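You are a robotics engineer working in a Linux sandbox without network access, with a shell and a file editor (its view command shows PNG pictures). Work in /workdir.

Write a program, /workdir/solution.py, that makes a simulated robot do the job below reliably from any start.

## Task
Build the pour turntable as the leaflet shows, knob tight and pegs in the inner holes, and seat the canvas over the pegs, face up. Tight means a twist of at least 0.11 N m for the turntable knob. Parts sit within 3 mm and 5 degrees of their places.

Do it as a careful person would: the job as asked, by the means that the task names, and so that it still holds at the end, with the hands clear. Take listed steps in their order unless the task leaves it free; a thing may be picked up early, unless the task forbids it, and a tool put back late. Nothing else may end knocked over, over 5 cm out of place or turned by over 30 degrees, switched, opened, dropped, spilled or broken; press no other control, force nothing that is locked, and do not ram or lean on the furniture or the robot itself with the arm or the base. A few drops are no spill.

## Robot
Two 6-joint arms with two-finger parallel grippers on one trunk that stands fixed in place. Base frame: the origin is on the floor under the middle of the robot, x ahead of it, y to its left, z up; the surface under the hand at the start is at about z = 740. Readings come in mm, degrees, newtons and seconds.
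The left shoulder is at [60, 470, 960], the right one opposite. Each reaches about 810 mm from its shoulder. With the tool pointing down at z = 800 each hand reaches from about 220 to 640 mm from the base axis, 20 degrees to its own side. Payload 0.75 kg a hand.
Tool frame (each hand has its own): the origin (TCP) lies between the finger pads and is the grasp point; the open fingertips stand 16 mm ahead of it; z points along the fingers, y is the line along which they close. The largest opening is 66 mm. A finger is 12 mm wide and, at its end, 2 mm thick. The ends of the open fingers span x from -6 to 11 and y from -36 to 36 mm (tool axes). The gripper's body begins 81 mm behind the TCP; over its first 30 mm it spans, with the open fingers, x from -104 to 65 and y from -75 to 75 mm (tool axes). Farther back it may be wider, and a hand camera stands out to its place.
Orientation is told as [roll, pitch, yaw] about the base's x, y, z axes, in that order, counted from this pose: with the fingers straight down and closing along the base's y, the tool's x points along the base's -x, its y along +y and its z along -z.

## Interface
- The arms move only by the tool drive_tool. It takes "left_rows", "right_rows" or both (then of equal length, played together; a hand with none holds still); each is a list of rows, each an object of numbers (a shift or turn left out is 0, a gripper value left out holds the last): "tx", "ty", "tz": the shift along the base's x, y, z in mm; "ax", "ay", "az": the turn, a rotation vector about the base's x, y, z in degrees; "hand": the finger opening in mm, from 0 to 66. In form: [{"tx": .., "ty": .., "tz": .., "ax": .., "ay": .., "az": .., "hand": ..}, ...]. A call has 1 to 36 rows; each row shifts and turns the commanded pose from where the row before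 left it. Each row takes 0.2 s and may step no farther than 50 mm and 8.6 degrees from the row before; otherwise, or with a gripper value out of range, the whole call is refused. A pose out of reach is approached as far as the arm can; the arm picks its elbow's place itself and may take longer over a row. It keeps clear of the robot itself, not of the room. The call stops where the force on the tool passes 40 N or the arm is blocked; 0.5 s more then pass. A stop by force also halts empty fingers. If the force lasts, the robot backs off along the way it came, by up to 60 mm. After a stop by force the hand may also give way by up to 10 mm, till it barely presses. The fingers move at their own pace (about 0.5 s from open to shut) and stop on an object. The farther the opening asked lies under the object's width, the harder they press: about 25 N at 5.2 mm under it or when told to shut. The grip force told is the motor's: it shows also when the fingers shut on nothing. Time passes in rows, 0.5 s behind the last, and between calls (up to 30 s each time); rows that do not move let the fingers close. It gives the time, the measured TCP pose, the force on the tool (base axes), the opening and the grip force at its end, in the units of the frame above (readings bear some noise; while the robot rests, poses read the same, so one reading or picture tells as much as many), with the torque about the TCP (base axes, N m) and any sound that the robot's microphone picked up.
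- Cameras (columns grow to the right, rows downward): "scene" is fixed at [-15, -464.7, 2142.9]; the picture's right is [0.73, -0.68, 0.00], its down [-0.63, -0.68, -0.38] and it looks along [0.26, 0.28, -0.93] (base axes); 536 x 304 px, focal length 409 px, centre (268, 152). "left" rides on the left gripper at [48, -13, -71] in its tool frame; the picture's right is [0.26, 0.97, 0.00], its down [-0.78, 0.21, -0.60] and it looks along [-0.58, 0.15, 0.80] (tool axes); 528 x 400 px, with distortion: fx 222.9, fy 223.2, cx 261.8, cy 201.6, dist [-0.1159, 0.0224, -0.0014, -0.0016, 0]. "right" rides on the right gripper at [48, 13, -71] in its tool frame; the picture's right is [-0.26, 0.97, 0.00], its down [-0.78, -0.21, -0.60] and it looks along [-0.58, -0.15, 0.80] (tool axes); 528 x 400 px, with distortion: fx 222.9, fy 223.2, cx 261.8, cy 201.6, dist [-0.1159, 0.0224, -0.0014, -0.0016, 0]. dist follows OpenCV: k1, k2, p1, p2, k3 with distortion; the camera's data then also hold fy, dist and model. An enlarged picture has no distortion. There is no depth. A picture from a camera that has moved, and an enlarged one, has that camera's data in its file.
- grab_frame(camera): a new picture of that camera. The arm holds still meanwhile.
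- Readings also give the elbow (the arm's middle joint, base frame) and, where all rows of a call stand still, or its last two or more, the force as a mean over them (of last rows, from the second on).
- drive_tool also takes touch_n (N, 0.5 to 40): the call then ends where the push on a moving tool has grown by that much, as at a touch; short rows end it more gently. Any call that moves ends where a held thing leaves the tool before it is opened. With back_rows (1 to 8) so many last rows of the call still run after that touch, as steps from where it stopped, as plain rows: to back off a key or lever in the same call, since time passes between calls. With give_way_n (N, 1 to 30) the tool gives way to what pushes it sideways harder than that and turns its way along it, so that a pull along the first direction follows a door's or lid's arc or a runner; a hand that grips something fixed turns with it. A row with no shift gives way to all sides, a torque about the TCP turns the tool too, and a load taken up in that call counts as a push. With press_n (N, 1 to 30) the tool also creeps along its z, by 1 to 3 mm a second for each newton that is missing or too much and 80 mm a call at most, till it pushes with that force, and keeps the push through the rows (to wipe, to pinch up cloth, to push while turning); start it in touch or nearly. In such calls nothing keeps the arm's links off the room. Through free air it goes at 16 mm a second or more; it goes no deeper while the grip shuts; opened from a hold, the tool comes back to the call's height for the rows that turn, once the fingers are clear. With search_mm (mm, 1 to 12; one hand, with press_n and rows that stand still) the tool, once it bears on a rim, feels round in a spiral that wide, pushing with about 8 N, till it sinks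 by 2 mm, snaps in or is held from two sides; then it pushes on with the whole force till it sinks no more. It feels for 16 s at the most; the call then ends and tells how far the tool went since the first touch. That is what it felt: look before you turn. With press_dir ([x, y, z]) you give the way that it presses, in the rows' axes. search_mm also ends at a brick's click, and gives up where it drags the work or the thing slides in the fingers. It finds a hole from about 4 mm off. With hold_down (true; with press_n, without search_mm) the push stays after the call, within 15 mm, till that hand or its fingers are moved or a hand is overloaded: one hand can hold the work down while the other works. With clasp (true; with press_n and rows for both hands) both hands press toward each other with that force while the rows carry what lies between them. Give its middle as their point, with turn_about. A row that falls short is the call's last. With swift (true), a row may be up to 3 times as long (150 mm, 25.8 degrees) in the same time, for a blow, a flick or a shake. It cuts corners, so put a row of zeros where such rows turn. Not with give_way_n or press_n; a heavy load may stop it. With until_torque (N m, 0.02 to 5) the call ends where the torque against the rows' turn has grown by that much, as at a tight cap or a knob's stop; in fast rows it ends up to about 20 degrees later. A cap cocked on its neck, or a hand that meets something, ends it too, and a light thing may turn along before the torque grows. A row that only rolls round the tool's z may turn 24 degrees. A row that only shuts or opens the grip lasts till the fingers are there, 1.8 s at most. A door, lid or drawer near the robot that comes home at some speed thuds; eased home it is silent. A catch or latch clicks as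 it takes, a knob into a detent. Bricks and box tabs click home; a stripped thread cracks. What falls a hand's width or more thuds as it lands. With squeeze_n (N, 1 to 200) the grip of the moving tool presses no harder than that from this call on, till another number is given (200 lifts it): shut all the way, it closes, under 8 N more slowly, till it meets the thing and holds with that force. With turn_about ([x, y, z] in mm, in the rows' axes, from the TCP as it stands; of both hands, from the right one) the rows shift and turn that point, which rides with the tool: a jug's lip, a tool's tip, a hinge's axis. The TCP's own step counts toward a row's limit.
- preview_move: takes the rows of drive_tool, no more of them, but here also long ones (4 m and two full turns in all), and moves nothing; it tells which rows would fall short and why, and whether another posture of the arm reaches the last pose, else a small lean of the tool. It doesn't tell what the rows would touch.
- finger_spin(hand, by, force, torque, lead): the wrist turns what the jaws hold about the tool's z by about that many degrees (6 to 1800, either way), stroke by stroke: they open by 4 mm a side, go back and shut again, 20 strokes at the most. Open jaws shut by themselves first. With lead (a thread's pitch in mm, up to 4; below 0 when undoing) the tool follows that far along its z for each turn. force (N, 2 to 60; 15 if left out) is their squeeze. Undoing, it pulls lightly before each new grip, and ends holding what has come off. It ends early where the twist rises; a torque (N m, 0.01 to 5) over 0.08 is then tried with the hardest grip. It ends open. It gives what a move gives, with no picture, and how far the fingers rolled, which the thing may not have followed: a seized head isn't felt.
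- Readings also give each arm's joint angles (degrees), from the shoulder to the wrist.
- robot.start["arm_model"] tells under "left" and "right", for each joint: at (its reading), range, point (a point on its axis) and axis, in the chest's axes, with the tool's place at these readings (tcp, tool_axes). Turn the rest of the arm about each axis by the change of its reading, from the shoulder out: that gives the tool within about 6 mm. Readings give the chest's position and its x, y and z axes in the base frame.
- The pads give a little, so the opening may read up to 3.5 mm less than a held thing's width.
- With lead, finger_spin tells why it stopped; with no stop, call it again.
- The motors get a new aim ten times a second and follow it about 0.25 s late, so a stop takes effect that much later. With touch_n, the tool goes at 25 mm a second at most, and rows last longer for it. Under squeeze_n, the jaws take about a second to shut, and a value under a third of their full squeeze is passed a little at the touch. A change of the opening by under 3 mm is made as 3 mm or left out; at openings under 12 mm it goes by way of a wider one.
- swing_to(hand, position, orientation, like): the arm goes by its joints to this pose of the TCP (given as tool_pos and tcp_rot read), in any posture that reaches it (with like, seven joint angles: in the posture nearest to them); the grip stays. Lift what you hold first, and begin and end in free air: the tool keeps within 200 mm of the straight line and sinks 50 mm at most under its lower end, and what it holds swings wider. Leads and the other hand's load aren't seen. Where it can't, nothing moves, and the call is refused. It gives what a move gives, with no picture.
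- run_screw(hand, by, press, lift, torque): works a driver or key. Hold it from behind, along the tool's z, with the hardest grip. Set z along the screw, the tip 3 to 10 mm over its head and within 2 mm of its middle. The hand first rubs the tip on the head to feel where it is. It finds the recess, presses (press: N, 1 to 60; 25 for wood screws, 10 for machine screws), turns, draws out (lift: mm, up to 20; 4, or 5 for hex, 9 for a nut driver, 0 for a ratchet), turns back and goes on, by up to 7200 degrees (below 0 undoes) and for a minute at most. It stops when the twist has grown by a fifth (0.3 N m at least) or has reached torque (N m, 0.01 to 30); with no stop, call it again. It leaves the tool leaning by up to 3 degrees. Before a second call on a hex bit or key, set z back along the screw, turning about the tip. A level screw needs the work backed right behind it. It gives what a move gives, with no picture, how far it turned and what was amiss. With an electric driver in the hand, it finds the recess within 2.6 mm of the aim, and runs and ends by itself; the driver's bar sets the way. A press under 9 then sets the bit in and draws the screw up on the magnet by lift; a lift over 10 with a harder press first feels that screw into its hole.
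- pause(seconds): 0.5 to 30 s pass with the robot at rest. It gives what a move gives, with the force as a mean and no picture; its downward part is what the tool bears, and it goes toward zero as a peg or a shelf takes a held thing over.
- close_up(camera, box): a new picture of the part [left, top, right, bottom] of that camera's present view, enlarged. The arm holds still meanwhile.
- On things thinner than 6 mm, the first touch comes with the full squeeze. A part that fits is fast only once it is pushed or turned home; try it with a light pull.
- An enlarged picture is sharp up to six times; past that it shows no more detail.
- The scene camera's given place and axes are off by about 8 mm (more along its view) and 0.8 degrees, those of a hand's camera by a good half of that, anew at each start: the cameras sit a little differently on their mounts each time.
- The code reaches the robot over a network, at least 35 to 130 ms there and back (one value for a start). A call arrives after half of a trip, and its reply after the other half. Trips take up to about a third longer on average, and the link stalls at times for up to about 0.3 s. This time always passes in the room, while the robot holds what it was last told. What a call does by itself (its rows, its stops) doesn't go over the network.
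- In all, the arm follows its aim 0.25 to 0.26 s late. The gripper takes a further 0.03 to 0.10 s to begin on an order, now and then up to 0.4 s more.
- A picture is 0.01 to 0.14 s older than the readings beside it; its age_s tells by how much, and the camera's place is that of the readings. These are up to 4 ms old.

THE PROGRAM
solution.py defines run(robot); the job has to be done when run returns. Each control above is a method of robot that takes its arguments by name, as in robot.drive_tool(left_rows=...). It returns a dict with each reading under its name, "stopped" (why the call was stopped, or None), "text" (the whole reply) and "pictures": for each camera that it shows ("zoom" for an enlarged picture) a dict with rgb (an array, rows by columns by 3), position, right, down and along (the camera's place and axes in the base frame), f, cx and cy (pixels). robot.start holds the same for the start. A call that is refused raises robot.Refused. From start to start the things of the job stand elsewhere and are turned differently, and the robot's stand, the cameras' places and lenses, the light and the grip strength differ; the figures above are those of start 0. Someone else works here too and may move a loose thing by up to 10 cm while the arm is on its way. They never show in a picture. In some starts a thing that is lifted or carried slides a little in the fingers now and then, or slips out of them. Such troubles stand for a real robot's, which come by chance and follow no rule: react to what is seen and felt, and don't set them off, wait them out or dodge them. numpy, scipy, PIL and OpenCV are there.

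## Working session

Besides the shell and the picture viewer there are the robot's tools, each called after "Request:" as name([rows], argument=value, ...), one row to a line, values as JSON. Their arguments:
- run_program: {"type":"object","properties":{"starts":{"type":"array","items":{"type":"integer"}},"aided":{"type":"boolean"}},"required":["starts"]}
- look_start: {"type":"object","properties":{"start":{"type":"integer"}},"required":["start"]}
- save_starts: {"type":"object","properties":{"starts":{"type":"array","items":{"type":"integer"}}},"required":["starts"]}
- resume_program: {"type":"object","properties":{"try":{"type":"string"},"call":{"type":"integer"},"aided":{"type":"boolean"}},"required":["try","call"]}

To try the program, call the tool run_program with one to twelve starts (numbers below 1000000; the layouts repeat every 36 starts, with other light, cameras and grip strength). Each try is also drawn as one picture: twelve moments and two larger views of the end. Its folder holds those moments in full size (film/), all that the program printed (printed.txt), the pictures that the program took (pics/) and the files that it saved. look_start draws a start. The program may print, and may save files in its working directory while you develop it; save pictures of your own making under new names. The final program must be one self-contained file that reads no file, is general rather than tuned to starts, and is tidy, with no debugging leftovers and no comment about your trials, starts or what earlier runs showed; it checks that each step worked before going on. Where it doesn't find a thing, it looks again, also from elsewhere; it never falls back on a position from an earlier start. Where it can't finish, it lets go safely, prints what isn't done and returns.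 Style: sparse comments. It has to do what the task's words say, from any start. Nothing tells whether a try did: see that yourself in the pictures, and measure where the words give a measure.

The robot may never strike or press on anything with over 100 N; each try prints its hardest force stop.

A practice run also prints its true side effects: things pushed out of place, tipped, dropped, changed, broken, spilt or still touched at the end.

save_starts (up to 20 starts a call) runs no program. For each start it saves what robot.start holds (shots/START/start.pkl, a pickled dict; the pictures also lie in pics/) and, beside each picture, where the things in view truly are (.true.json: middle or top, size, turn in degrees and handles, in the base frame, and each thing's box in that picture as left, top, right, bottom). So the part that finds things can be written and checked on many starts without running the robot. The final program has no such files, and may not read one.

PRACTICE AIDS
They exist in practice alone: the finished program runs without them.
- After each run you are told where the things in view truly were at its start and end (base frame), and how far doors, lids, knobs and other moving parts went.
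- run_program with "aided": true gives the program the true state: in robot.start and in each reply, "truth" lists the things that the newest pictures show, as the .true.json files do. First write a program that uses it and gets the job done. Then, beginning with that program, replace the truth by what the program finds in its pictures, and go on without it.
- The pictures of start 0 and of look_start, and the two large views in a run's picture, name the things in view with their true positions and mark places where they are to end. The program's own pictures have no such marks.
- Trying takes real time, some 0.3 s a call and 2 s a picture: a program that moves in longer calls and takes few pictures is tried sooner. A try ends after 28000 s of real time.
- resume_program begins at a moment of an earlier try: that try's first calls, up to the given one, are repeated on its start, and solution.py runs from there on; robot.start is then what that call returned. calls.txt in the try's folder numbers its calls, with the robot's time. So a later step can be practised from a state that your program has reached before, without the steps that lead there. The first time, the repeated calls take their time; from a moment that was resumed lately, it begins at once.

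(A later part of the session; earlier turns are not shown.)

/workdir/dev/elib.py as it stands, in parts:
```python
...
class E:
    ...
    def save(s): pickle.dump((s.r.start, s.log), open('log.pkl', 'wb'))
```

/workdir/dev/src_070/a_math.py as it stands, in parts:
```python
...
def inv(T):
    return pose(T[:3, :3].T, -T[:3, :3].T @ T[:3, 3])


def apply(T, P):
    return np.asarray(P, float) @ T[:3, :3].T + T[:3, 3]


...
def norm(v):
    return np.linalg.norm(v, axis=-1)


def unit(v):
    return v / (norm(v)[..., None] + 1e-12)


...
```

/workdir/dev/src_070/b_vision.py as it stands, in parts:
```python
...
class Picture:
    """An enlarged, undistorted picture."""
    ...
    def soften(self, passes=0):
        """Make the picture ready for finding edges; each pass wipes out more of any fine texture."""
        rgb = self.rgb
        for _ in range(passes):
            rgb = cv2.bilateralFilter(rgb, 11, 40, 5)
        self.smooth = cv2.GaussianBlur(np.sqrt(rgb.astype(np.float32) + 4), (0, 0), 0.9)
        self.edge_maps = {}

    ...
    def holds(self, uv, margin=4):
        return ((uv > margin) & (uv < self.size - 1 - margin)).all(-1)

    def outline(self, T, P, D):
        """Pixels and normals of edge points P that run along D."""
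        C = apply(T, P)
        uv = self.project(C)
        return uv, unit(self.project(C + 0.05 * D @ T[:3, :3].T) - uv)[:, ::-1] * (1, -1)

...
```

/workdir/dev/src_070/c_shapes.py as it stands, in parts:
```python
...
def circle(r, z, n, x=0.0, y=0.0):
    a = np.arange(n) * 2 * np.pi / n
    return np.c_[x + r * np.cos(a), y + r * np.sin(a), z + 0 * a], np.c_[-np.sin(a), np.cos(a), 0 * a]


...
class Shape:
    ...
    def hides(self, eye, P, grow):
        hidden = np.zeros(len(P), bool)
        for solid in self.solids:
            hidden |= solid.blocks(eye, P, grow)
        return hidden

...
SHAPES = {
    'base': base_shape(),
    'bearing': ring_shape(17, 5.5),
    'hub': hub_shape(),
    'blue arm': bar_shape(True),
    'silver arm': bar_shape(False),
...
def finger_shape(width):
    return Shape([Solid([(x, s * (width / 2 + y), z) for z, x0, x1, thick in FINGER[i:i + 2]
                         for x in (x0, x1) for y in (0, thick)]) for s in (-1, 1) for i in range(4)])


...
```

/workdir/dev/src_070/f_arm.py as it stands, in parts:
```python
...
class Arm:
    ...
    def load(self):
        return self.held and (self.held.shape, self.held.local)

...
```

```bash
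cd /workdir && cat build.sh dev/off.py dev/S; ls dev/*.py | tr '\n' ' '; cat dev/hooks.py 2>/dev/null | head -150; sed -n '/def run_job/,$p;/^def run/,$p' src/j_canvas.py | head -5
```

```text
#!/bin/bash
# ./build.sh [dev [experiment.py|- [state.bin ...]]]
cd /workdir
cat src/*.py > solution.py
if [ "$1" = dev ]; then
  cat dev/hooks.py >> solution.py
  [ -n "$2" ] && [ "$2" != - ] && cat "$2" >> solution.py
  shift; shift
  echo "_STATES = []" >> solution.py
  for f in "$@"; do echo "_STATES.append('$(base64 -w0 $f)')" >> solution.py; done
fi
python3 -c "import ast;ast.parse(open('solution.py').read())" && wc -lc solution.py
import sys, pickle, types, time
sys.path.insert(0, '/workdir/dev')
import glob
exec(''.join(open(f).read() for f in sorted(glob.glob('/workdir/src/*.py'))) + open('/workdir/dev/hooks.py').read())
_S['f'] = sys.stdout
import layout
class Dummy:
    start = {}
    class Refused(Exception): pass
def state(path): return _load(Dummy(), open(path, 'rb').read())
def fresh(s):
    """A job with the true layout of start s."""
    r = Dummy(); r.start = pickle.load(open(f'/workdir/shots/{s}/start.pkl', 'rb')); r.start.setdefault('stopped', None); r.start.setdefault('text', '')
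    return Job(r)
#!/bin/bash
# short summary of runs: dev/S 032
for d in /workdir/runs/$1_*; do echo "== $(basename $d) $(tail -1 $d/log.txt | cut -c1-60)"; grep -E "TROUBLE|CRASH|STOPPED|REFUSED|FAILED|turn_table|move_aside|rub |seated|thud" $d/log.txt | grep -v "TEXT.*stopped in\|torque grew" | cut -c1-${2:-130}; done
dev/c1.py dev/cr.py dev/depth.py dev/dry.py dev/e1.py dev/e2.py dev/e3.py dev/e4.py dev/e5.py dev/e6.py dev/e7.py dev/ed.py dev/elib.py dev/f1.py dev/fitlib.py dev/hooks.py dev/j1.py dev/j2.py dev/j3.py dev/k1.py dev/k2.py dev/k3.py dev/k4.py dev/k5.py dev/kin.py dev/knob.py dev/layout.py dev/mont.py dev/off.py dev/p1.py dev/p2.py dev/rect.py dev/s1.py dev/s2.py dev/s3.py dev/s4.py dev/solution_055.py dev/solution_070.py dev/stat.py dev/surv.py dev/surv2.py dev/t1.py dev/t60.py dev/t61.py dev/t62.py dev/t63.py dev/t64.py dev/t65.py dev/t66.py dev/t67.py dev/t68.py dev/t69.py dev/t70.py dev/v1.py dev/v2.py dev/v3.py dev/v4.py dev/v5.py dev/v6.py dev/vis.py dev/x1.py dev/x10.py dev/x11.py dev/x12.py dev/x13.py dev/x14.py dev/x15.py dev/x2.py dev/x3.py dev/x4.py dev/x5.py dev/x6.py dev/x7.py dev/x8.py dev/x9.py 

# ================================================================ dev hooks
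import pickle as _pk, time as _time, traceback as _tb, os as _os
np.set_printoptions(precision=1, suppress=True, linewidth=200)
_NM = {'base': 'turntable base', 'bearing': 'thrust bearing', 'hub': 'turntable hub', 'blue arm': 'blue turntable arm', 'silver arm': 'silver turntable arm',
       'collar': 'brass collar', 'peg': 'canvas peg', 'canvas': 'class canvas', 'knob': 'turntable knob'}
_H = {'base': 50, 'bearing': 6, 'hub': 16.5, 'blue arm': 6, 'silver arm': 6, 'collar': 6, 'peg': 22, 'canvas': 8.5, 'knob': 7}
_S = dict(n=0, truth=[], f=None, depth=0, pic=None, k=0, clock=0, fits=[], t0=_time.time(), job=None, last=None)
def _log(*a):
    _S['f'].write(f"{_S['n']:4d} " + ' ' * _S['depth'] + ' '.join(str(x) for x in a) + '\n'); _S['f'].flush()
def _err(kind, T):
    c = [t for t in _S['truth'] if t['name'] == _NM.get(kind)]
    if not c: return ''
    m = apply(T, (0, 0, _H[kind])); t = min(c, key=lambda t: norm(m - t['centre']))
    per = 180 if 'arm' in kind else 90 if kind in ('hub', 'canvas') else 0
    return f"err {m - t['centre']}" + (f" yaw {wrap(yaw_of(T) / DEG - t['yaw'], per):.1f}" if per else '') + f" tilt {tilt_of(T) / DEG:.1f}/{t['tilt']}"
class _Robot:
    def __init__(s, r): s._r = r; s.start = r.start; s.Refused = r.Refused; _S['truth'] = r.start.get('truth', [])
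    def __getattr__(s, name):
        f = getattr(s._r, name)
        def call(**k):
            t0 = _time.time()
            try: r = f(**k); _S['in'] = _S.get('in', 0) + _time.time() - t0
            except s._r.Refused as e: _log('REFUSED', name, e); raise
            _S['n'] += 1; _S['clock'] = r.get('clock', _S['clock']); _S['last'] = r
            if r.get('truth'): _S['truth'] = r['truth']
            if r.get('stopped'): _log('STOPPED', r['stopped'])
            extra = [l for l in r['text'].split('\n') if any(w in l.lower() for w in ('sound', 'heard', 'thud', 'click', 'short', 'left the', 'slip'))]
            if extra or name == 'finger_spin': _log('TEXT', extra if name != 'finger_spin' else [l for l in r['text'].split('\n') if not l.startswith(('left_', 'right_', 'chest', 'truth'))][:6])
            return r
        return call
def _wrap(cls, name, after=None, before=None):
    f = getattr(cls, name)
    def g(s, *a, **k):
        if before: _log(name, before(s, *a, **k)); _S['depth'] += 1
        try: r = f(s, *a, **k)
        except Trouble as e:
            if not getattr(e, 'seen', 0): _log('TROUBLE', e); e.seen = 1
            raise
        finally: _S['depth'] -= bool(before)
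        if after:
            t = after(s, r, *a, **k)
            if t: _log(name, t)
        return r
    setattr(cls, name, g)
_locate = locate
def locate(picture, shape, expected, cov, hidden):
    fit = _locate(picture, shape, expected, cov, hidden); _S['fits'].append((picture, shape, expected, cov, hidden, fit)); return fit
def _overlay(kind):
    fits, _S['fits'] = _S['fits'], []
    if not fits: return 'no picture'
    picture, shape, expected, cov, hidden, fit = max(fits, key=lambda f: f[5].share if f[5] else -1)
    im = cv2.resize(picture.rgb[..., ::-1], None, fx=1.5, fy=1.5, interpolation=cv2.INTER_CUBIC); keep = None
    for T, col in ((expected, (0, 0, 255)),) + (((fit.pose, (0, 255, 0)),) if fit else ()):
        P = apply(T, shape.seen_from(inv(T)[:3, 3])[0]); hid = hidden(P); uv = (picture.project(P[~hid]) + .5) * 1.5 - .5
        for u, v in uv[::1 if col[1] else 3]: cv2.circle(im, (int(np.clip(u, -99, 9999) * 16), int(np.clip(v, -99, 9999) * 16)), 12, col, -1, cv2.LINE_AA, 4)
    _os.makedirs('ov', exist_ok=True); nm = f"ov/{_S['n']:04d}_{kind.replace(' ', '')}"
    cv2.imwrite(nm + '.jpg', im)
    T = fit.pose if fit else expected; P = shape.edges_from(inv(T)[:3, 3])[0]
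    _pk.dump(dict(rgb=picture.rgb, f=picture.f, centre=picture.centre, expected=expected, cov=cov, pose=fit and fit.pose, share=fit and fit.share, kind=kind,
                  hiders=getattr(hidden, 'others', None)), open(nm + '.pkl', 'wb'))
    return f"share {fit.share:.2f} n {fit.count} d {norm(fit.pose[:3, 3]):.0f} off {norm(gap(expected, fit.pose)[3:]):.1f}" if fit else 'no fit'
_hider = Worker.hider
def _hider2(s, arm, q, thing):
    h = _hider(s, arm, q, thing); o = h.__closure__[0].cell_contents
    names = {id(v): k for k, v in SHAPES.items()}
    h.others = [(M, names.get(id(sh), round(arm.width)), g) for M, sh, g in o]; return h
Worker.hider = _hider2
_wrap(Worker, 'see', lambda s, r, arm, thing, *a, **k: f"{arm.name[0]} {thing.kind} {_overlay(thing.kind)} " + (_err(thing.kind, r.pose) if r else 'FAILED') +
      (f" moved {gap(thing.local, inv(arm.pose) @ r.pose) * (57.3, 57.3, 57.3, 1, 1, 1)}" if r and thing.holder is arm else ''))
_wrap(Worker, 'see_fingers', lambda s, r, arm, e: f"{_overlay('fingers')} cam {arm.errors[12:] * (57.3, 57.3, 57.3, 1, 1, 1)}")
_wrap(Worker, 'learn', lambda s, r, arm, thing, *a, **k: f"{thing.kind} {thing.pose[:3, 3]} {_err(thing.kind, thing.pose)}")
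_wrap(Worker, 'calibrate', lambda s, r, arm, *a: f"{arm.name} dq {arm.errors[:6] / DEG} sag {(arm.errors[6:12] / DEG).round(2).tolist()}", lambda s, arm, *a: arm.name)
_wrap(Worker, 'read_map', lambda s, r, *a: ' '.join(f"{t.kind[:4]}{t.middle[:2].round().astype(int).tolist() if t.known else '?'}" for t in s.world.things if t.kind not in ('platform', 'battens') and t.holder is None))
_wrap(Worker, 'inspect', None, lambda s, t: t.kind)
_lean = lambda T: np.degrees(np.arccos(-T[2, 2]))
_wrap(Handler, 'plan', lambda s, r, thing, *a, **k: f"{thing.kind} " + (f"{r.arm.name} cost {r.cost:.1f} lean {_lean(r.tool):.0f} open {r.opening} q {(r.arm.joints(r.tool) / DEG).round()} -> {r.goal[:3, 3].round()} q {(r.arm.joints(r.goal @ inv(thing.pose) @ r.tool) / DEG).round()}" if r else 'none'))
_wrap(Handler, 'take', lambda s, r, thing, hold: f"width {hold.arm.width}")
_wrap(Handler, 'push', None, lambda s, t, h: f'{t.kind} {h.cost:.1f} {h.goal[:3, 3]}')
_wrap(Handler, 'move_aside', None, lambda s, t, *a: t.kind)
_note = Arm.note
def _note2(s, reply):
    aim = getattr(s, 'aim', None); r = _note(s, reply)
    if aim is not None: _S.setdefault('joints', []).append((_S['n'], s.side, inverse(s.shoulder, aim), s.q, s.want, s.force, _S['clock'], s.held and s.held.kind))
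    return r
Arm.note = _note2
_creep = Arm.creep
def _creep2(s, T, point, way=-UP, **k):
    t = []; play = s.play
    def play2(*a, **kk):
        r = play(*a, **kk); e = s.miss(T, point); ah = e[3:] @ way
        t.append((ah, norm(e[3:] - ah * way), -s.force @ way, norm(s.force - (s.force @ way) * way), norm(e[:3]) / DEG)); return r
    s.play = play2
    try: r = _creep(s, T, point, way, **k)
    finally: del s.play
    if t:
        t = np.array(t); g = k.get('guided', 0); i = max(np.searchsorted(-t[:, 0], -g) - 1, 0); f = lambda v: ' '.join(f'{x:.1f}' for x in v)
        _log(f"creep -> {r:.1f} n {len(t)} entry: lat {f(t[max(i - 2, 0):i + 1, 1])} ang {t[i, 4]:.1f} F0 {np.median(t[:i + 1, 2]):.1f} after: maxlat {t[i:, 1].max():.1f} maxFxy {t[i:, 3].max():.1f} maxF {t[i:-2, 2].max(initial=0):.1f} end F {f(t[-3:, 2])}")
        _S.setdefault('creeps', []).append((_S['n'], t))
    return r
Arm.creep = _creep2
_rub = Arm.rub
def _rub2(s, point, *a, **k):
    t = []; play = s.play; p0 = apply(s.pose, point)
    def play2(*a, **kk):
        r = play(*a, **kk); d = apply(s.pose, point) - p0; t.append(f'({d[0]:.1f},{d[1]:.1f},{d[2]:.1f}|{s.force[2]:.0f})'); return r
    s.play = play2
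    try: r = _rub(s, point, *a, **k)
    finally: del s.play
    _log('rub', r, ' '.join(t)); return r
Arm.rub = _rub2
_wrap(Job, 'attempt', None, lambda s, step, *a, **k: f"{getattr(step, '__name__', None) or step.args} t={_S['clock']:.0f} real={_time.time() - _S['t0']:.0f}")
_wrap(Job, 'set_peg', None, lambda s, peg: _save(s) or '')
_wrap(Job, 'measure_seat', lambda s, r: f"{r[:3, 3]} {yaw_of(r) / DEG:.1f} {tr('blue arm', 'peg')}")
_misfit = misfit
def misfit(T, goal):
    r = _misfit(T, goal); _log('seated', np.array(r), gap(goal, T) * (57.3, 57.3, 57.3, 1, 1, 1), tr('canvas', 'base')); return r
_wrap(Arm, 'swing', lambda s, r, q: s.name)
_wrap(Job, 'base_spot', lambda s, r: norm(s.station - s.part['base'].pose[:2, 3]) > 15 and f"{s.part['base'].pose[:2, 3]} -> {r[0]} {[t.kind for t in r[1]]}")
_wrap(Job, 'twist', lambda s, r, arm: f"{r} q6 {arm.q[5] / DEG:.0f} Tz {arm.torque[2]} F {arm.force} {tr('knob', 'base')}")
_wrap(Job, 'turn_table', None, lambda s, a: a / DEG)
_init = Job.__init__
_pk_Hold = Hold
def _init2(s, robot): _init(s, robot); _S['job'] = s
Job.__init__ = _init2
import io as _io, base64 as _b64, zlib as _zl
def _save(job):
    class P(_pk.Pickler):
        def persistent_id(s, o):
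            if o is job.robot: return 'robot'
            if isinstance(o, type) and globals().get(o.__name__) is o: return 'g:' + o.__name__
            if isinstance(o, Shape): return 's:' + next(k for k, v in SHAPES.items() if v is o)
    slim = lambda p: dict(p, rgb=np.zeros(p['rgb'].shape, np.uint8))
    for arm in job.arms: arm.lens = slim(arm.lens)
    f = _io.BytesIO(); P(f).dump((job, {k: slim(p) for k, p in job.robot.start['pictures'].items()}, _S['n']))
    open(f"state_{_S['n']:04d}.bin", 'wb').write(_zl.compress(f.getvalue()))
def _load(robot, data):
    class U(_pk.Unpickler):
        def persistent_load(s, i): return robot if i == 'robot' else globals()[i[2:]] if i[0] == 'g' else SHAPES[i[2:]]
    job, pictures, _S['n'] = U(_io.BytesIO(_zl.decompress(data))).load()
    robot.start = dict(robot.start, pictures=pictures); _S['job'] = job
    job.__dict__.setdefault('tight', True); job.__dict__.setdefault('bearings', {})
    for a in job.arms: a.__dict__.setdefault('adrift', True); a.__dict__.setdefault('source', None)
    for t in job.world.things: t.__dict__.setdefault('doubtful', False); t.__dict__.setdefault('cornered', False); t.__dict__.setdefault('handled', True); t.__dict__.setdefault('leads', []); t.mark and t.mark.__dict__.setdefault('eye', t.mark.pose[:3, 3] + 2000 * UP); t.__dict__.setdefault('bad_holds', []); t.__dict__.setdefault('grip', GRIPS.get(t.kind))
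    return job
def resumed(robot):
    start = robot.start
    off = lambda job: sum(norm(forward(a.shoulder, a.q)[0][:3, 3] - start[a.name + '_tool_pos']) for a in job.arms)
    job = _load(robot, _b64.b64decode(min(_STATES, key=lambda s: off(_load(robot, _b64.b64decode(s))))))
def run(robot):
    job = Job(robot)
    steps = job.steps()
    try:
        while steps:
```

```bash
cd /workdir && cat src/j_canvas.py
```

```text
# ---------------------------------------------------------------- the canvas

# The pegs' shoulders over the arms' undersides; the canvas's height on its way; how far the fingers reach under it.
PEG_TOP, CARRY, BITE = 36.0, 140.0, 32.0
PINS = np.array([(s, t, 0) for s, t in SIGNS]) * INNER_HOLE / np.sqrt(2)
EdgeHold = collections.namedtuple('EdgeHold', 'cost side roll pitch home goal')


def edge_grip(side, roll, pitch=0, under=None):
    """The tool's pose, from the canvas, at the middle of an edge: shut, or open with a finger so far under the edge."""
    edge = spin(z=side * DEG) @ shift(x=-101.5, z=8.5 if under is None else -under)
    lower_finger = shift(x=0 if under is None else -OPEN / 2)
    return edge @ pose(facing(0, (pitch - 90) * DEG)) @ lower_finger @ spin(z=roll * DEG) @ shift(x=-PAD, z=BITE - 16)


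def carried(T):
    return shift(*T[:2, 3], TABLE + CARRY) @ spin(z=yaw_of(T))


def misfit(T, goal):
    """How far the canvas is from its seat: in height at the worst peg, and sideways."""
    off = apply(inv(goal) @ T, PINS)
    return np.abs(off[:, 2]).max(), norm(off.mean(0)[:2])


class Job(Builder):
    """The left hand carries the canvas by an edge while the right hand's camera watches from above."""

    edge = None

    def canvas_plan(self):
        """The best EdgeHold for carrying the canvas level from where it is onto the pegs."""
        canvas, arm, best = self.part['canvas'], self.left, EdgeHold(25, *[None] * 5)
        bodies = self.world.bodies([canvas])
        for side, roll, pitch in itertools.product(range(0, 360, 90), (-90, 90), (14, 20)):
            tool, grip = canvas.pose @ edge_grip(side, roll, pitch, 4), edge_grip(side, roll)
            cost = self.effort(arm, tool, bodies, OPEN, 70, 0) + (pitch - 14) / 4
            for quarter in range(4) if cost < best.cost else ():
                goal = self.part['blue arm'].pose @ shift(z=PEG_TOP) @ spin(z=(45 + 90 * quarter) * DEG)
                way = between(carried(canvas.pose) @ grip, carried(goal) @ grip, 9)
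                joints = np.array([arm.joints(T) for T in [tool] + way])
                total = (cost + max(map(arm.strain, joints)) + self.effort(arm, goal @ grip, bodies, OPEN, 3, 30)
                         + self.effort(arm, goal @ edge_grip(side, roll, 14, 12), bodies, OPEN, 60, 0))
                if (total < best.cost and np.abs(np.diff(joints, axis=0)).max() < 50 * DEG
                        and min(self.room(arm, T, bodies, 20, 17, (canvas.shape, inv(grip))) for T in way) > 10):
                    best = EdgeHold(total, side, roll, pitch, canvas.pose, goal)
        return None if best.goal is None else best

    def line_up(self):
        """Turn the cross, and centre the canvas on its battens, until the one can be brought onto the other."""
        canvas = self.part['canvas']
        for _ in range(5):
            edge, angle = self.best_turn(self.canvas_plan, (0, 10, -10, 20, -20, 30, -30, 40, -40))
            if angle:
                self.turn_table(angle)
            elif edge:
                return edge
            elif push := self.canvas_push(0):
                self.push(canvas, push)
                self.inspect(canvas)
            else:
                break
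        raise Trouble('there is no way to carry the canvas to the pegs')

    def lift_canvas(self):
        canvas, arm, edge = self.part['canvas'], self.left, self.edge
        opened, grip = edge_grip(edge.side, edge.roll, edge.pitch, 4), edge_grip(edge.side, edge.roll)
        for back in (110, 60):
            self.go(arm, canvas.pose @ opened @ shift(z=-back), width=OPEN)
            sight = self.see(arm, canvas, spread(1, 1, 2, 2))
            if sight is None or norm(gap(canvas.pose, sight.pose)[3:]) > 15:
                canvas.checked = False
                raise Trouble('the canvas is no longer where it was')
            if canvas.mark:
                self.learn(arm, canvas, sight)
        T = sight.pose @ opened
        if arm.creep(T, PINCH, T[:3, 2], pace=4) > 5 or not 9 < arm.fingers(0) < 20:
            self.release(arm, OPEN, 70)
            canvas.checked = False
            raise Trouble('the fingers did not get hold of the canvas')
        canvas.fix(arm, inv(grip))
        arm.held, arm.grip = canvas, 12
        self.carry(sight.pose, 5)

    def carry(self, T, pace=8):
        """Take the canvas to the height for carrying, above pose T."""
        arm = self.left
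        moved = arm.straight(carried(T) @ inv(arm.held.local), pace)
        self.check_grip(arm)
        if not moved:
            raise Trouble(f'the left hand was stopped: {arm.stopped}')

    def watch_canvas(self):
        canvas = self.part['canvas']
        for slack in (1, 3):
            if sight := self.see(self.right, canvas, spread(2, 2, 3, 4) * slack):
                canvas.local = inv(canvas.holder.pose) @ sight.pose
                return sight.pose
        raise Trouble('the canvas cannot be made out')

    def measure_seat(self):
        """The canvas's place on the pegs, as the right hand's camera has it."""
        sights = [self.see(self.right, self.part[kind], spread(1, 3, 1.5, 0.6)) for kind in ('blue arm', 'silver arm')]
        if not all(sights):
            self.part['base'].checked = False
            raise Trouble('the turntable is no longer as it was')
        yaw = yaw_of(self.edge.goal)
        yaw += np.mean([wrap(yaw_of(sight.pose) - yaw - np.pi / 4, np.pi / 2) for sight in sights])
        return shift(*np.mean([apply(sight.pose, (0, 0, PEG_TOP)) for sight in sights], axis=0)) @ spin(z=yaw)

    def lower_canvas(self, goal):
        canvas, arm = self.part['canvas'], self.left
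        for offset in ((0, 0), (1.5, 1.5), (-1.5, -1.5), (1.5, -1.5), (-1.5, 1.5)):
            self.carry(goal)
            for height in (22, 13, -2):
                self.watch_canvas()
                arm.creep(shift(*offset, height) @ goal @ inv(canvas.local), canvas.local[:3, 3], guided=9 * (height < 0), pace=2)
                self.check_grip(arm)
            if max(misfit(self.watch_canvas(), goal)) < 3.5:
                for _ in range(3):
                    if misfit(canvas.pose, goal)[1] > 0.9:
                        arm.settle(shift(*(goal - canvas.pose)[:2, 3]) @ arm.pose, canvas.local[:3, 3])
                        self.watch_canvas()
                return
        raise Trouble('the canvas does not go down over the pegs')

    def seat_canvas(self):
        canvas, bar, arm = self.part['canvas'], self.part['blue arm'], self.left
        if not self.is_on(canvas):
            self.place_base()
            if not self.tight:
                self.tighten()
            self.inspect(canvas)
            self.edge = self.line_up()
        self.go_view(self.right, bar, 290, slant=10)
        self.right.stays = True
        for within in (1.9, 2.2, 2.7):
            self.lift_canvas()
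            self.carry(self.edge.home)
            goal = self.measure_seat()
            self.lower_canvas(goal)
            canvas.fix(bar, inv(bar.pose) @ canvas.pose)
            arm.held = None
            arm.fingers(OPEN)
            arm.straight(canvas.pose @ edge_grip(self.edge.side, self.edge.roll, 14, 12), 5)
            arm.straight(arm.tool(arm.want) @ shift(z=-60))
            height, aside = misfit(self.watch_canvas(), goal)
            if height < 3 and aside < within:
                return
        raise Trouble('the canvas does not lie flat and centred on the pegs')

    def lay_canvas_back(self):
        canvas, arm, edge = self.part['canvas'], self.left, self.edge
        home = shift(y=self.part['battens'].middle[1] - edge.home[1, 3]) @ edge.home
        self.carry(canvas.pose)
        self.carry(home)
        arm.straight(home @ edge_grip(edge.side, edge.roll, edge.pitch, 4), 3)
        canvas.rest(home)
        arm.held = None
        arm.fingers(OPEN)
        arm.straight(home @ edge_grip(edge.side, edge.roll, edge.pitch, 12), 5)
        arm.straight(arm.tool(arm.want) @ shift(z=-70), 7)

    def empty_hands(self):
        """Put down whatever a step that went wrong has left in the hands."""
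        for arm in self.arms:
            thing = arm.held
            if thing is self.part['canvas']:
                self.lay_canvas_back()
            elif thing:
                bodies, spots = self.world.bodies(), self.free_spots(thing, [arm])
                costs = [cost + self.effort(arm, T @ inv(thing.local), bodies, arm.opening, 30, 45) for cost, T in spots]
                fits = min(costs, default=np.inf) < np.inf
                self.set_down(arm, spots[np.argmin(costs)][1] if fits else arm.source @ thing.local)
        if self.right.stays:
            self.right.stays = False
            self.go_park(self.right)

    def attempt(self, step, tries):
        """Repeat a step until it has worked."""
        for left in reversed(range(tries)):
            try:
                self.empty_hands()
                return step()
            except (Trouble, self.robot.Refused, np.linalg.LinAlgError) as trouble:
                if not left:
                    raise
                print(f'Trying again: {trouble}.')
                self.left.adrift = self.right.adrift = True

    def steps(self):
        return ([('looking the table over', self.prepare, 3), ('placing the base', self.place_base, 6),
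                 ('laying things ready', self.lay_ready, 2)]
                + [(f'fitting the {kind}', functools.partial(self.stack, kind), 6) for kind in STACK if kind != 'knob']
                + [('tightening the knob', self.tighten, 6), ('setting the pegs', self.set_pegs, 12),
                   ('seating the canvas', self.seat_canvas, 6)])

    def let_go(self, arm):
        """Lower what the hand holds until something bears it, and open the fingers."""
        if arm.held:
            arm.creep(shift(z=TABLE - arm.pose[2, 3]) @ arm.pose, PINCH, pace=4)
            self.release(arm, OPEN, 50)

    def finish(self):
        """Let go of everything and take the hands out of the way."""
        actions = [functools.partial(action, arm) for action in (self.let_go, self.go_park) for arm in self.arms]
        for action in [self.empty_hands] * 2 + actions:
                action()


def run(robot):
    job = Job(robot)
    steps = job.steps()
    try:
        while steps:
            job.attempt(*steps[0][1:])
            steps.pop(0)
        print('The turntable is built and the canvas is seated.')
    except Exception as trouble:
        print(f'Stopped: {trouble}. Not done: {", ".join(name for name, _, _ in steps)}.')
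    job.finish()
```

```bash
cd /workdir && sed -n 150,200p dev/hooks.py | cut -c1-200; ls runs/*/ov/*_peg.pkl | wc -l; ls -d runs/*/ov | wc -l; grep -h "see . peg" runs/0[5-6]*/log.txt | grep -E "tilt (8|9)[0-9]\." | wc -l; grep "see . peg" runs/069*/log.txt | grep -E "tilt (8|9)[0-9]\." | head -20; nproc; free -g | head -2
```

```text
    job = _load(robot, _b64.b64decode(min(_STATES, key=lambda s: off(_load(robot, _b64.b64decode(s))))))
    _log('resumed', off(job)); return job
_attempt = Job.attempt
def _attempt2(s, *a, **k):
    _save(s)
    try: return _attempt(s, *a, **k)
    except Trouble: raise
    except Exception as e: _log('CRASH', repr(e), [(f.name, f.lineno) for f in _tb.extract_tb(e.__traceback__) if f.name != 'g']); raise
Job.attempt = _attempt2
def shot(arm, name, P=None, margin=25):
    pic, _ = arm.snap(apply(arm.pose, [(0, 0, 10), (10, 20, 16), (-10, -20, 16)]) if P is None else P, margin)
    if pic: cv2.imwrite(f"x_{_S['n']:04d}_{name}.jpg", pic.rgb[..., ::-1])
def tr(*names): return [(t['centre'], t['yaw'], t['tilt']) for name in names for t in _S['truth'] if t['name'] == _NM[name]]
_run = run
def run(robot):
    _S.update(n=0, depth=0, t0=_time.time(), f=open('log.txt', 'w'))
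    try: globals().get('experiment', _run)(_Robot(robot))
    except Exception as e: _log('CRASH', repr(e), [(f.name, f.lineno) for f in _tb.extract_tb(e.__traceback__) if f.name != 'g']); print(repr(e)[:200])
    if _S['job']: _save(_S['job'])
    _pk.dump(_S.pop('joints', 0), open('joints.pkl', 'wb')); _pk.dump(_S.pop('creeps', 0), open('creeps.pkl', 'wb'))
    _log('END', f"t={_S['clock']:.0f} real={_time.time() - _S['t0']:.0f} in calls {_S['in']:.0f}")
_wrap(Job, 'make_room', lambda s, r, t: f"-> {r}", lambda s, t: t.kind)
_wrap(Job, 'slide_base', None, lambda s, way: way)
_wrap(Handler, 'uncover_plan', lambda s, r, t: f"-> " + (f"{r.arm.name} cost {r.cost:.1f} lean {_lean(r.tool):.0f} at {r.tool[:3, 3]} q {r.arm.joints(r.tool) / DEG} goal {r.goal[:3, 3]}" if r else 'no
_look_over = Job.look_over
def _look_over2(s):
    seen = []; search = s.search
    def search2(*a, **k):
        try: return search(*a, **k)
        finally: seen.append(dict(s.bearings))
    s.search = search2
    try: r = _look_over(s)
    finally: del s.search
    _log('look_over', r, [round(float(norm(seen[-1].get(t, 0) - seen[0].get(t, 0)) / DEG), 2) for t in (s.part['base'], s.part['canvas'])]); return r
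Job.look_over = _look_over2
3018
168
197
runs/069_start177/log.txt: 608    see l peg share 0.92 n 122 d 163 off 0.1 err [ 1.3 -2.3  2.6] tilt 90.3/90
runs/069_start177/log.txt: 610   see l peg share 0.90 n 105 d 147 off 0.2 err [ 1.3 -3.3  2.1] tilt 90.4/90
runs/069_start177/log.txt: 625   see l peg share 0.86 n 68 d 97 off 0.3 err [ 1.7 -2.8  0.2] tilt 91.1/90 moved [ 0.8  0.   0.  -0.1  0.2  0.3]
runs/069_start182/log.txt: 597    see l peg share 0.93 n 118 d 166 off 0.2 err [ 4.8 -3.4  1.7] tilt 89.8/90
runs/069_start182/log.txt: 599    see l peg share 0.93 n 117 d 135 off 0.0 err [ 4.1 -3.4  0.6] tilt 90.0/90
runs/069_start182/log.txt: 614    see l peg share 0.92 n 78 d 83 off 0.5 err [ 4.  -3.4 -0.2] tilt 89.4/89 moved [ 0.  -0.1  0.   0.  -0.3  0.4]
runs/069_start182/log.txt: 616    see l peg share 0.93 n 78 d 83 off 0.4 err [ 5.9 -4.5 -0.9] tilt 90.1/90 moved [ 0.2  0.2 -0.   0.  -0.3  0.2]
runs/069_start182/log.txt: 633    see l peg share 0.93 n 116 d 155 off 0.0 err [ 6.  -4.9 -0.4] tilt 89.9/90
runs/069_start182/log.txt: 635   see l peg share 0.93 n 107 d 154 off 0.2 err [ 7.6 -4.8 -0.1] tilt 90.3/90
runs/069_start182/log.txt: 651   see l peg share 0.90 n 82 d 105 off 1.8 err [ 7.9 -4.6 -1.4] tilt 91.8/91 moved [ 1.6 -0.1 -0.   0.1  0.5 -1.8]
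2
               total        used        free      shared  buff/cache   available
Mem:               3           0           3           0           0           3
```

```bash
cd /workdir && P=runs/070_start201/pics && python3 -c "
from PIL import Image
import sys
sys.path.insert(0,'dev')
P='runs/070_start201/pics/'
ims=[]
for n,box in (('716',(200,10,420,230)),('822',(160,200,380,400)),('644',(130,140,350,360)),('651',(170,80,370,290)),('654',(140,60,420,330)),('832',(160,170,380,380))):
    im=Image.open(P+n+'_zoom.png').crop(box); im=im.resize((500,int(500*im.height/im.width)),Image.BICUBIC); ims.append(im)
M=Image.new('RGB',(1500,1050))
for k,i in enumerate(ims): M.paste(i,(k%3*500,k//3*525))
M.save('dev/m.png')"
```

```text
(no output)
```

View /workdir/dev/m.png

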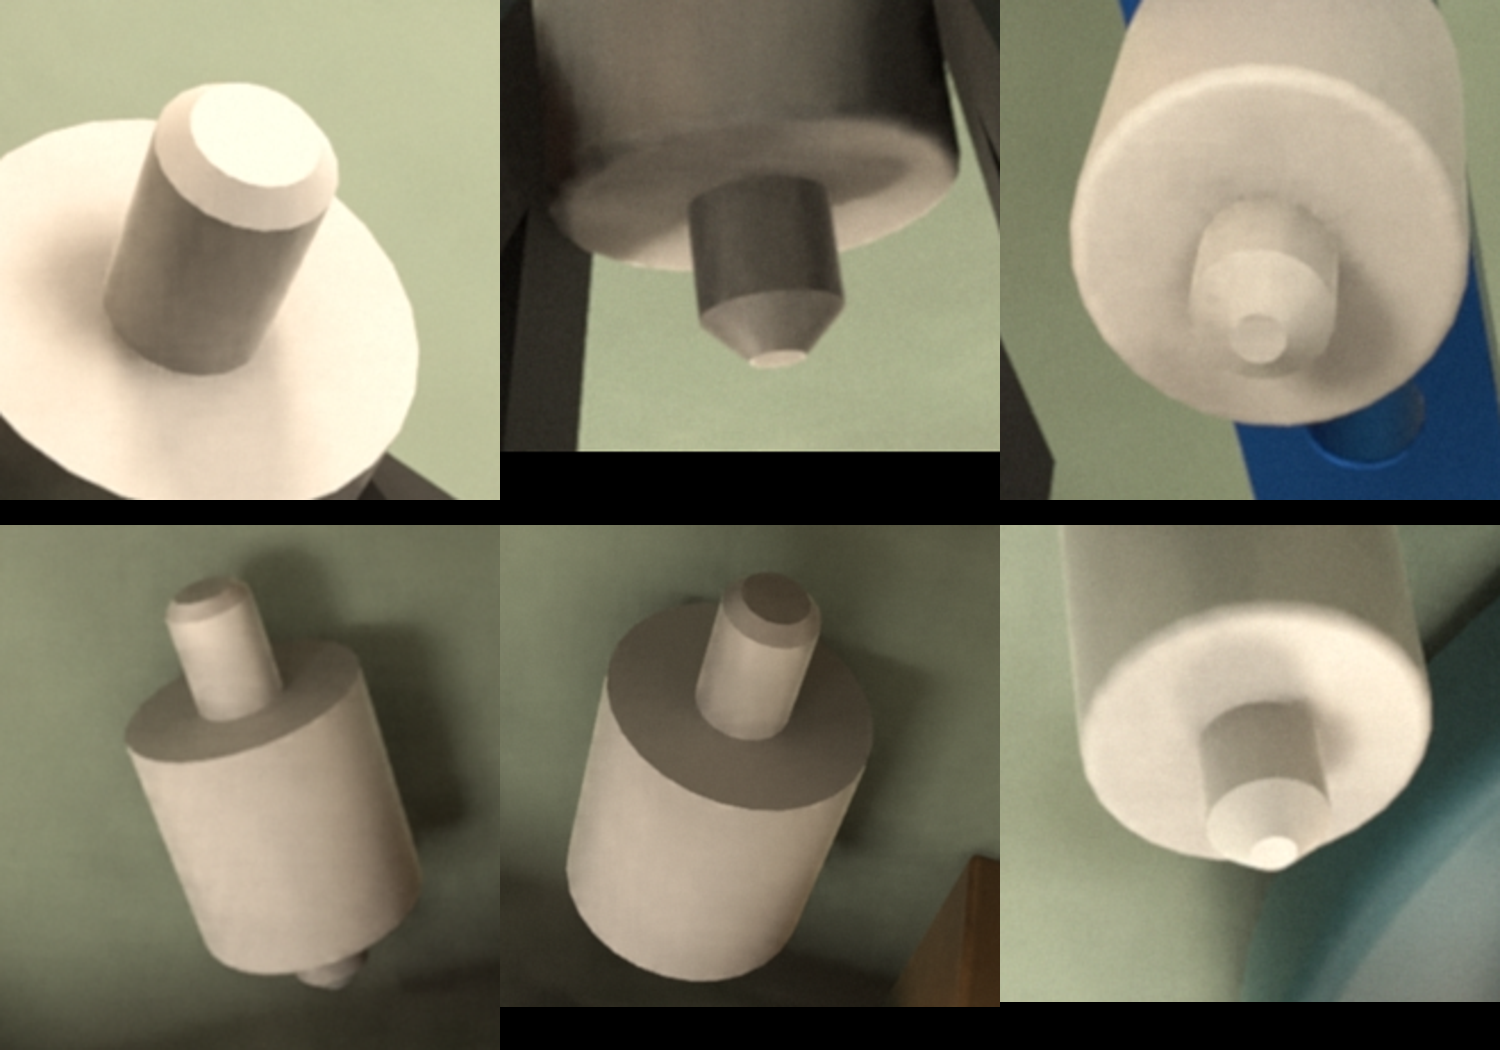

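```bash
cd /workdir && python3 - <<'E'
import json,glob
f=sorted(glob.glob('shots/*/pics/*scene*.true.json'))[0]
d=json.load(open(f))
for t in (d if isinstance(d,list) else d['things']):
    if 'peg' in t['name']: print(t)
print(open('runs/070_start201/pics/716_zoom.json').read()[:900])
E
cat dev/elib.py | head -60
```

```text
{'name': 'canvas peg', 'centre': [390.0, 360.0, 762.0], 'size': [23.0, 23.0, 44.0], 'yaw': -59.0, 'tilt': 0, 'foot_top_z': [740.0, 784.0]}
{'name': 'canvas peg', 'centre': [285.0, 185.0, 767.0], 'size': [23.0, 23.0, 44.0], 'yaw': -90.0, 'tilt': 0, 'foot_top_z': [745.0, 789.0], 'box': [205, 117, 212, 125]}
{'name': 'canvas peg', 'centre': [285.0, 135.0, 767.0], 'size': [23.0, 23.0, 44.0], 'yaw': -90.0, 'tilt': 0, 'foot_top_z': [745.0, 789.0], 'box': [214, 125, 221, 134]}
{'name': 'canvas peg', 'centre': [415.0, 15.0, 762.0], 'size': [23.0, 23.0, 44.0], 'yaw': 83.0, 'tilt': 0, 'foot_top_z': [740.0, 784.0], 'box': [262, 126, 268, 134]}
{"position": [353.3, -119.2, 935.6], "right": [-0.428, -0.8615, 0.2732], "down": [-0.8671, 0.3061, -0.3929], "along": [0.2549, -0.405, -0.8781], "f": 764.4, "cx": 255.0, "cy": 326.6, "age_s": 0.038}
import numpy as np, pickle, time, os
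from scipy.spatial.transform import Rotation as Ro
np.set_printoptions(precision=2, suppress=True, linewidth=200)
D0 = np.diag([-1., 1., -1.])
def rot(rpy): return Ro.from_euler('xyz', rpy, degrees=True).as_matrix() @ D0
class E:
    def __init__(s, robot):
        s.r = robot; s.last = dict(robot.start); s.log = []; s.n = 0
        s.cmd = {h: s.pose(h) for h in ('left', 'right')}
    def pose(s, h): return np.array(s.last[h + '_tool_pos'], float), rot(s.last[h + '_tcp_rot'])
    def call(s, name, tag='', **k):
        r = getattr(s.r, name)(**k); s.n += 1
        s.last.update({a: b for a, b in r.items()})
        s.log.append((s.n, name, tag, k, r))
        return r
    def goto(s, h, p, rpy=None, hand=None, step=30., quiet=False, **k):
        p0, R0 = s.cmd[h]; p = np.array(p, float)
        R = R0 if rpy is None else (rot(rpy) if np.shape(rpy) == (3,) else rpy)
        rv = Ro.from_matrix(R @ R0.T).as_rotvec(degrees=True); d = p - p0
        n = int(max(1, np.ceil(np.linalg.norm(d) / step), np.ceil(np.linalg.norm(rv) / 8)))
        row = dict(zip(('tx', 'ty', 'tz', 'ax', 'ay', 'az'), map(float, np.r_[d, rv] / n)))
        if hand is not None: row['hand'] = hand
        while n > 0:
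            r = s.call('drive_tool', **{h + '_rows': [row] * min(n, 36)}, **k); n -= 36
        s.cmd[h] = (p, R)
        if not quiet: s.show(h)
        return r
    def show(s, h):
        p, R = s.pose(h); pc, Rc = s.cmd[h]
        print(s.n, h, 'cmd', pc, 'err', p - pc, 'rerr', Ro.from_matrix(R @ Rc.T).as_rotvec(degrees=True), 'F', s.last[h + '_ft_force'], 'w', s.last[h + '_width'], s.last['stopped'], 't', s.last['clock'])
    def zoom(s, cam, P, half, tag=''):
        if cam == 'scene': c = s.r.start['pictures']['scene']; pos, M = c['position'], np.array([c['right'], c['down'], c['along']]); dist = np.zeros(5)
        else:
            p, R = s.pose(cam); sg = 1 if cam == 'right' else -1
            pos = p + R @ [48, 13 * sg, -71]; c = s.r.start['pictures'][cam]; dist = c['dist']
            M = np.array([[-.256 * sg, .967, 0], [-.776, -.206 * sg, -.596], [-.576, -.153 * sg, .803]]) @ R.T
        v = M @ (np.array(P) - pos); x = v[:2] / v[2]; r2 = x @ x
        u = x * (1 + dist[0] * r2 + dist[1] * r2 * r2) * c['f'] + [c['cx'], c['cy']]
        H, W = c['rgb'].shape[:2]; hw = np.array([half, half * H / W])
        u = np.clip(u, hw, [W, H] - hw)
        return s.call('close_up', tag, camera=cam, box=[float(a) for a in np.r_[u - hw, u + hw]])
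    def save(s): pickle.dump((s.r.start, s.log), open('log.pkl', 'wb'))
```

```bash
cd /workdir && cat > dev/pegset.py <<'E'
import sys, glob, pickle, re
exec(open('/workdir/dev/off.py').read())
def pic_of(d):
    p = Picture.__new__(Picture); p.rgb = d['rgb']; p.size = np.array(p.rgb.shape[1::-1]); p.f = d['f']; p.centre = d['centre']; p.soften(); return p
def hid_of(d):
    o = [(M, SHAPES[k] if isinstance(k, str) else finger_shape(k), g) for M, k, g in d['hiders']]
    return lambda P: np.any([sh.hides(M[:3, 3], apply(M, P), g) for M, sh, g in o], axis=0)
def entries():
    out = []
    for log in sorted(glob.glob('/workdir/runs/0[4-6]*/log.txt')):
        seen = {}
        for l in open(log):
            m = re.match(r'\s*(\d+)\s+see . peg share ([\d.]+) n (\d+) d (\d+).*tilt ([\d.]+)/(\d+)( moved)?', l)
            if m: seen[int(m[1])] = (log[:-7] + f'ov/{int(m[1]):04d}_peg.pkl', float(m[2]), float(m[5]), int(m[6]), bool(m[7]))
        out += [e for e in seen.values() if _os.path.exists(e[0])]
    return out
E
cat > dev/t71.py <<'E'
exec(open('/workdir/dev/pegset.py').read())
E = entries(); print(len(E), sum(e[2] > 60 for e in E), sum(e[4] for e in E))
rs, zs = np.arange(0.8, 4.7, 0.2), np.arange(-4, 4.01, 0.25)
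def support(p, T, r, z, hid, near_only):
    P, D = circle(r, z, 24); eye = inv(T)[:3, 3]
    keep = ~hid(apply(T, P))
    if near_only: keep &= unit(P * (1, 1, 0)) @ unit(eye * (1, 1, 0)) > 0.2
    uv, n = p.outline(T, P[keep], D[keep]); ok = p.holds(uv); uv, n = uv[ok], n[ok]
    if len(uv) < 6: return np.nan
    a, b = (cv2.remap(p.smooth, (uv + s * n)[None].astype(np.float32), None, cv2.INTER_LINEAR)[0] for s in (-1, 1))
    g = norm(a - b); return np.mean(g / (g + 0.3))
for name, z0, sel, face in (('top', 42, [e for e in E if e[2] < 10 and e[1] > 0.9][::12], 1), ('stem', 0, [e for e in E if e[2] > 60], -1)):
    acc = []
    for e in sel:
        d = pickle.load(open(e[0], 'rb')); T = d['pose']
        if T is None or not d.get('hiders'): continue
        if face * unit(inv(T)[:3, 3] - (0, 0, 22))[2] < 0.3: continue
        p, hid = pic_of(d), hid_of(d)
        acc.append([[support(p, T, r, z0 + z, hid, r > 3.5) for r in rs] for z in zs])
        if len(acc) > 25: break
    m = np.nanmean(acc, 0); print(name, len(acc)); print('      ', ' '.join(f'{r:3.1f}' for r in rs))
    for z, row in zip(zs, m): print(f'{z0 + z:6.2f}', ' '.join(f'{100 * v:3.0f}' for v in row))
E
time python3 dev/t71.py 2>&1 | grep -v Warn
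```

```text
2259 228 1108
top 26
       0.8 1.0 1.2 1.4 1.6 1.8 2.0 2.2 2.4 2.6 2.8 3.0 3.2 3.4 3.6 3.8 4.0 4.2 4.4 4.6
 38.00  30  29  31  31  31  32  34  35  36  37  35  33  33  33  31  33  36  41  39  36
 38.25  31  31  30  32  32  33  33  35  36  36  35  33  33  33  31  33  36  41  39  36
 38.50  32  31  31  31  32  32  33  33  35  36  36  35  34  34  30  33  35  40  39  37
 38.75  32  31  31  32  31  32  32  32  33  35  36  36  37  35  31  33  36  39  38  36
 39.00  30  31  30  31  31  31  31  31  31  32  36  38  38  37  32  33  37  39  39  36
 39.25  30  31  30  31  31  31  30  30  30  32  35  38  39  38  35  32  37  39  39  35
 39.50  31  30  30  31  30  30  30  30  30  32  35  38  41  41  40  33  36  39  38  36
 39.75  30  31  30  30  29  28  29  30  31  32  33  36  41  43  48  38  36  39  38  36
 40.00  30  31  30  29  28  27  28  29  29  30  31  34  39  45  56  45  38  40  38  36
 40.25  31  30  30  28  28  27  28  27  27  28  30  33  38  43  59  55  42  39  38  35
 40.50  30  30  29  29  28  28  27  27  27  28  29  31  34  39  57  64  56  42  38  34
 40.75  30  30  29  29  28  27  28  28  28  28  29  29  30  34  44  63  68  52  39  35
 41.00  30  30  29  29  28  28  28  28  28  30  30  29  30  31  30  51  69  66  49  37
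 41.25  29  29  30  30  29  28  28  28  30  30  30  31  31  31  22  36  59  67  60  45
 41.50  30  30  30  30  29  28  29  30  30  30  31  31  31  34  19  26  46  61  60  51
 41.75  32  32  31  30  30  29  30  31  31  32  32  32  33  37  19  22  36  52  57  53
 42.00  34  33  31  31  30  30  31  32  33  33  33  34  35  35  19  21  30  43  50  51
 42.25  36  34  32  32  31  31  32  34  34  33  33  35  34  34  21  21  28  38  43  48
 42.50  35  36  35  34  33  33  35  35  33  33  34  33  32  31  20  22  28  34  38  42
 42.75  32  38  40  39  38  37  37  35  33  32  32  30  31  29  19  23  28  32  35  38
 43.00  24  34  44  51  46  41  36  34  33  31  29  28  27  27  20  23  27  30  32  34
 43.25  20  26  41  62  62  43  34  32  30  29  28  27  26  26  20  23  26  28  29  31
 43.50  18  22  39  66  66  46  34  30  29  28  27  27  26  26  20  22  26  27  27  28
 43.75  20  26  40  58  59  47  38  32  29  27  27  27  27  28  21  23  26  27  27  27
 44.00  24  32  39  46  49  46  40  34  30  28  28  28  28  28  22  23  26  27  27  27
 44.25  30  34  37  39  41  41  39  35  32  30  29  29  28  28  24  24  26  27  26  26
 44.50  33  33  35  36  37  37  37  36  33  30  30  29  29  29  24  25  27  28  27  27
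 44.75  32  32  33  33  34  36  35  34  34  33  31  30  30  28  26  25  27  27  27  27
 45.00  33  32  32  32  33  33  33  35  35  34  30  30  28  28  28  26  26  26  27  27
 45.25  33  32  32  31  32  32  33  34  34  32  32  30  30  29  29  28  27  27  26  27
 45.50  31  31  31  31  31  33  33  32  32  32  31  30  30  30  29  29  28  27  27  27
 45.75  31  30  31  31  32  32  32  32  31  31  31  31  30  30  29  29  29  27  27  28
 46.00  32  31  31  31  32  32  32  31  31  30  30  32  32  30  30  28  29  28  28  28
stem 26
       0.8 1.0 1.2 1.4 1.6 1.8 2.0 2.2 2.4 2.6 2.8 3.0 3.2 3.4 3.6 3.8 4.0 4.2 4.4 4.6
 -4.00  25  24  23  23  22  22  22  22  23  22  23  23  23  23  24  24  25  25  25  27
 -3.75  25  24  24  23  23  23  23  22  22  23  23  23  24  24  25  25  26  25  26  26
 -3.50  24  24  24  24  24  24  24  24  23  24  24  24  25  24  26  26  27  26  29  30
 -3.25  23  25  25  24  23  24  24  24  24  25  24  24  25  24  26  28  28  29  31  31
 -3.00  24  25  25  24  25  24  25  24  25  25  25  25  25  25  28  29  30  32  32  31
 -2.75  25  25  26  26  26  26  25  26  25  26  26  26  27  26  32  31  33  33  32  32
 -2.50  25  25  26  27  27  26  26  26  26  26  27  27  28  28  35  33  34  32  31  33
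 -2.25  27  27  26  27  28  28  28  28  27  28  29  28  28  28  35  36  35  34  32  34
 -2.00  29  28  29  29  29  29  30  30  30  28  29  29  29  28  36  36  34  33  32  34
 -1.75  32  32  32  31  31  31  30  31  31  30  30  29  29  31  37  35  34  35  35  37
 -1.50  34  34  34  34  33  33  32  33  32  30  29  30  31  31  38  40  43  42  42  43
 -1.25  32  33  33  34  35  35  35  35  35  32  32  34  36  36  48  50  48  47  45  44
 -1.00  28  29  29  30  31  33  35  37  41  43  45  47  44  41  52  49  46  45  43  42
 -0.75  23  24  25  27  29  31  34  39  46  56  64  59  49  43  48  44  43  42  40  39
 -0.50  23  24  26  27  29  31  35  39  47  60  68  59  54  48  40  37  37  36  36  38
 -0.25  31  31  32  35  36  38  40  43  47  51  52  51  48  49  30  29  32  35  38  39
  0.00  42  41  42  42  42  42  43  42  43  41  36  36  39  42  26  28  32  41  49  49
  0.25  48  48  48  45  44  42  40  39  37  33  32  32  35  38  29  34  45  60  61  56
  0.50  48  47  44  43  40  39  39  38  36  35  35  35  37  40  40  49  66  66  61  53
  0.75  39  39  40  41  41  41  40  39  38  39  40  42  43  45  55  65  67  59  53  46
  1.00  35  35  38  40  42  43  43  43  44  43  45  46  48  49  60  61  50  47  42  39
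  1.25  35  37  37  40  42  44  44  45  46  46  47  48  49  49  49  39  36  39  38  39
  1.50  39  40  40  41  43  43  44  45  46  46  45  44  43  42  35  33  36  40  40  39
  1.75  44  43  43  44  43  42  42  41  39  39  39  39  40  41  33  33  37  40  41  41
  2.00  44  43  43  42  40  39  39  38  37  36  38  39  40  40  34  33  37  41  43  43
  2.25  43  42  41  39  38  38  37  37  38  39  40  41  40  40  34  34  39  43  45  43
  2.50  38  38  37  38  37  38  37  38  39  38  40  40  40  41  35  35  40  45  46  45
  2.75  34  34  35  35  35  36  37  37  37  39  40  39  40  42  36  37  43  47  48  47
  3.00  31  31  33  34  33  34  35  36  37  38  39  39  40  41  38  39  44  49  50  48
  3.25  30  31  32  32  32  32  33  35  37  37  37  38  40  41  39  41  47  50  50  48
  3.50  29  29  30  31  31  32  33  35  36  36  37  38  38  40  42  44  48  51  50  48
  3.75  28  29  30  30  31  33  34  35  35  35  37  38  39  40  44  46  48  50  50  48
  4.00  31  30  29  30  31  33  35  34  35  36  37  38  39  40  45  46  48  50  49  47
real	0m22.058s
user	0m20.933s
sys	0m0.181s
```

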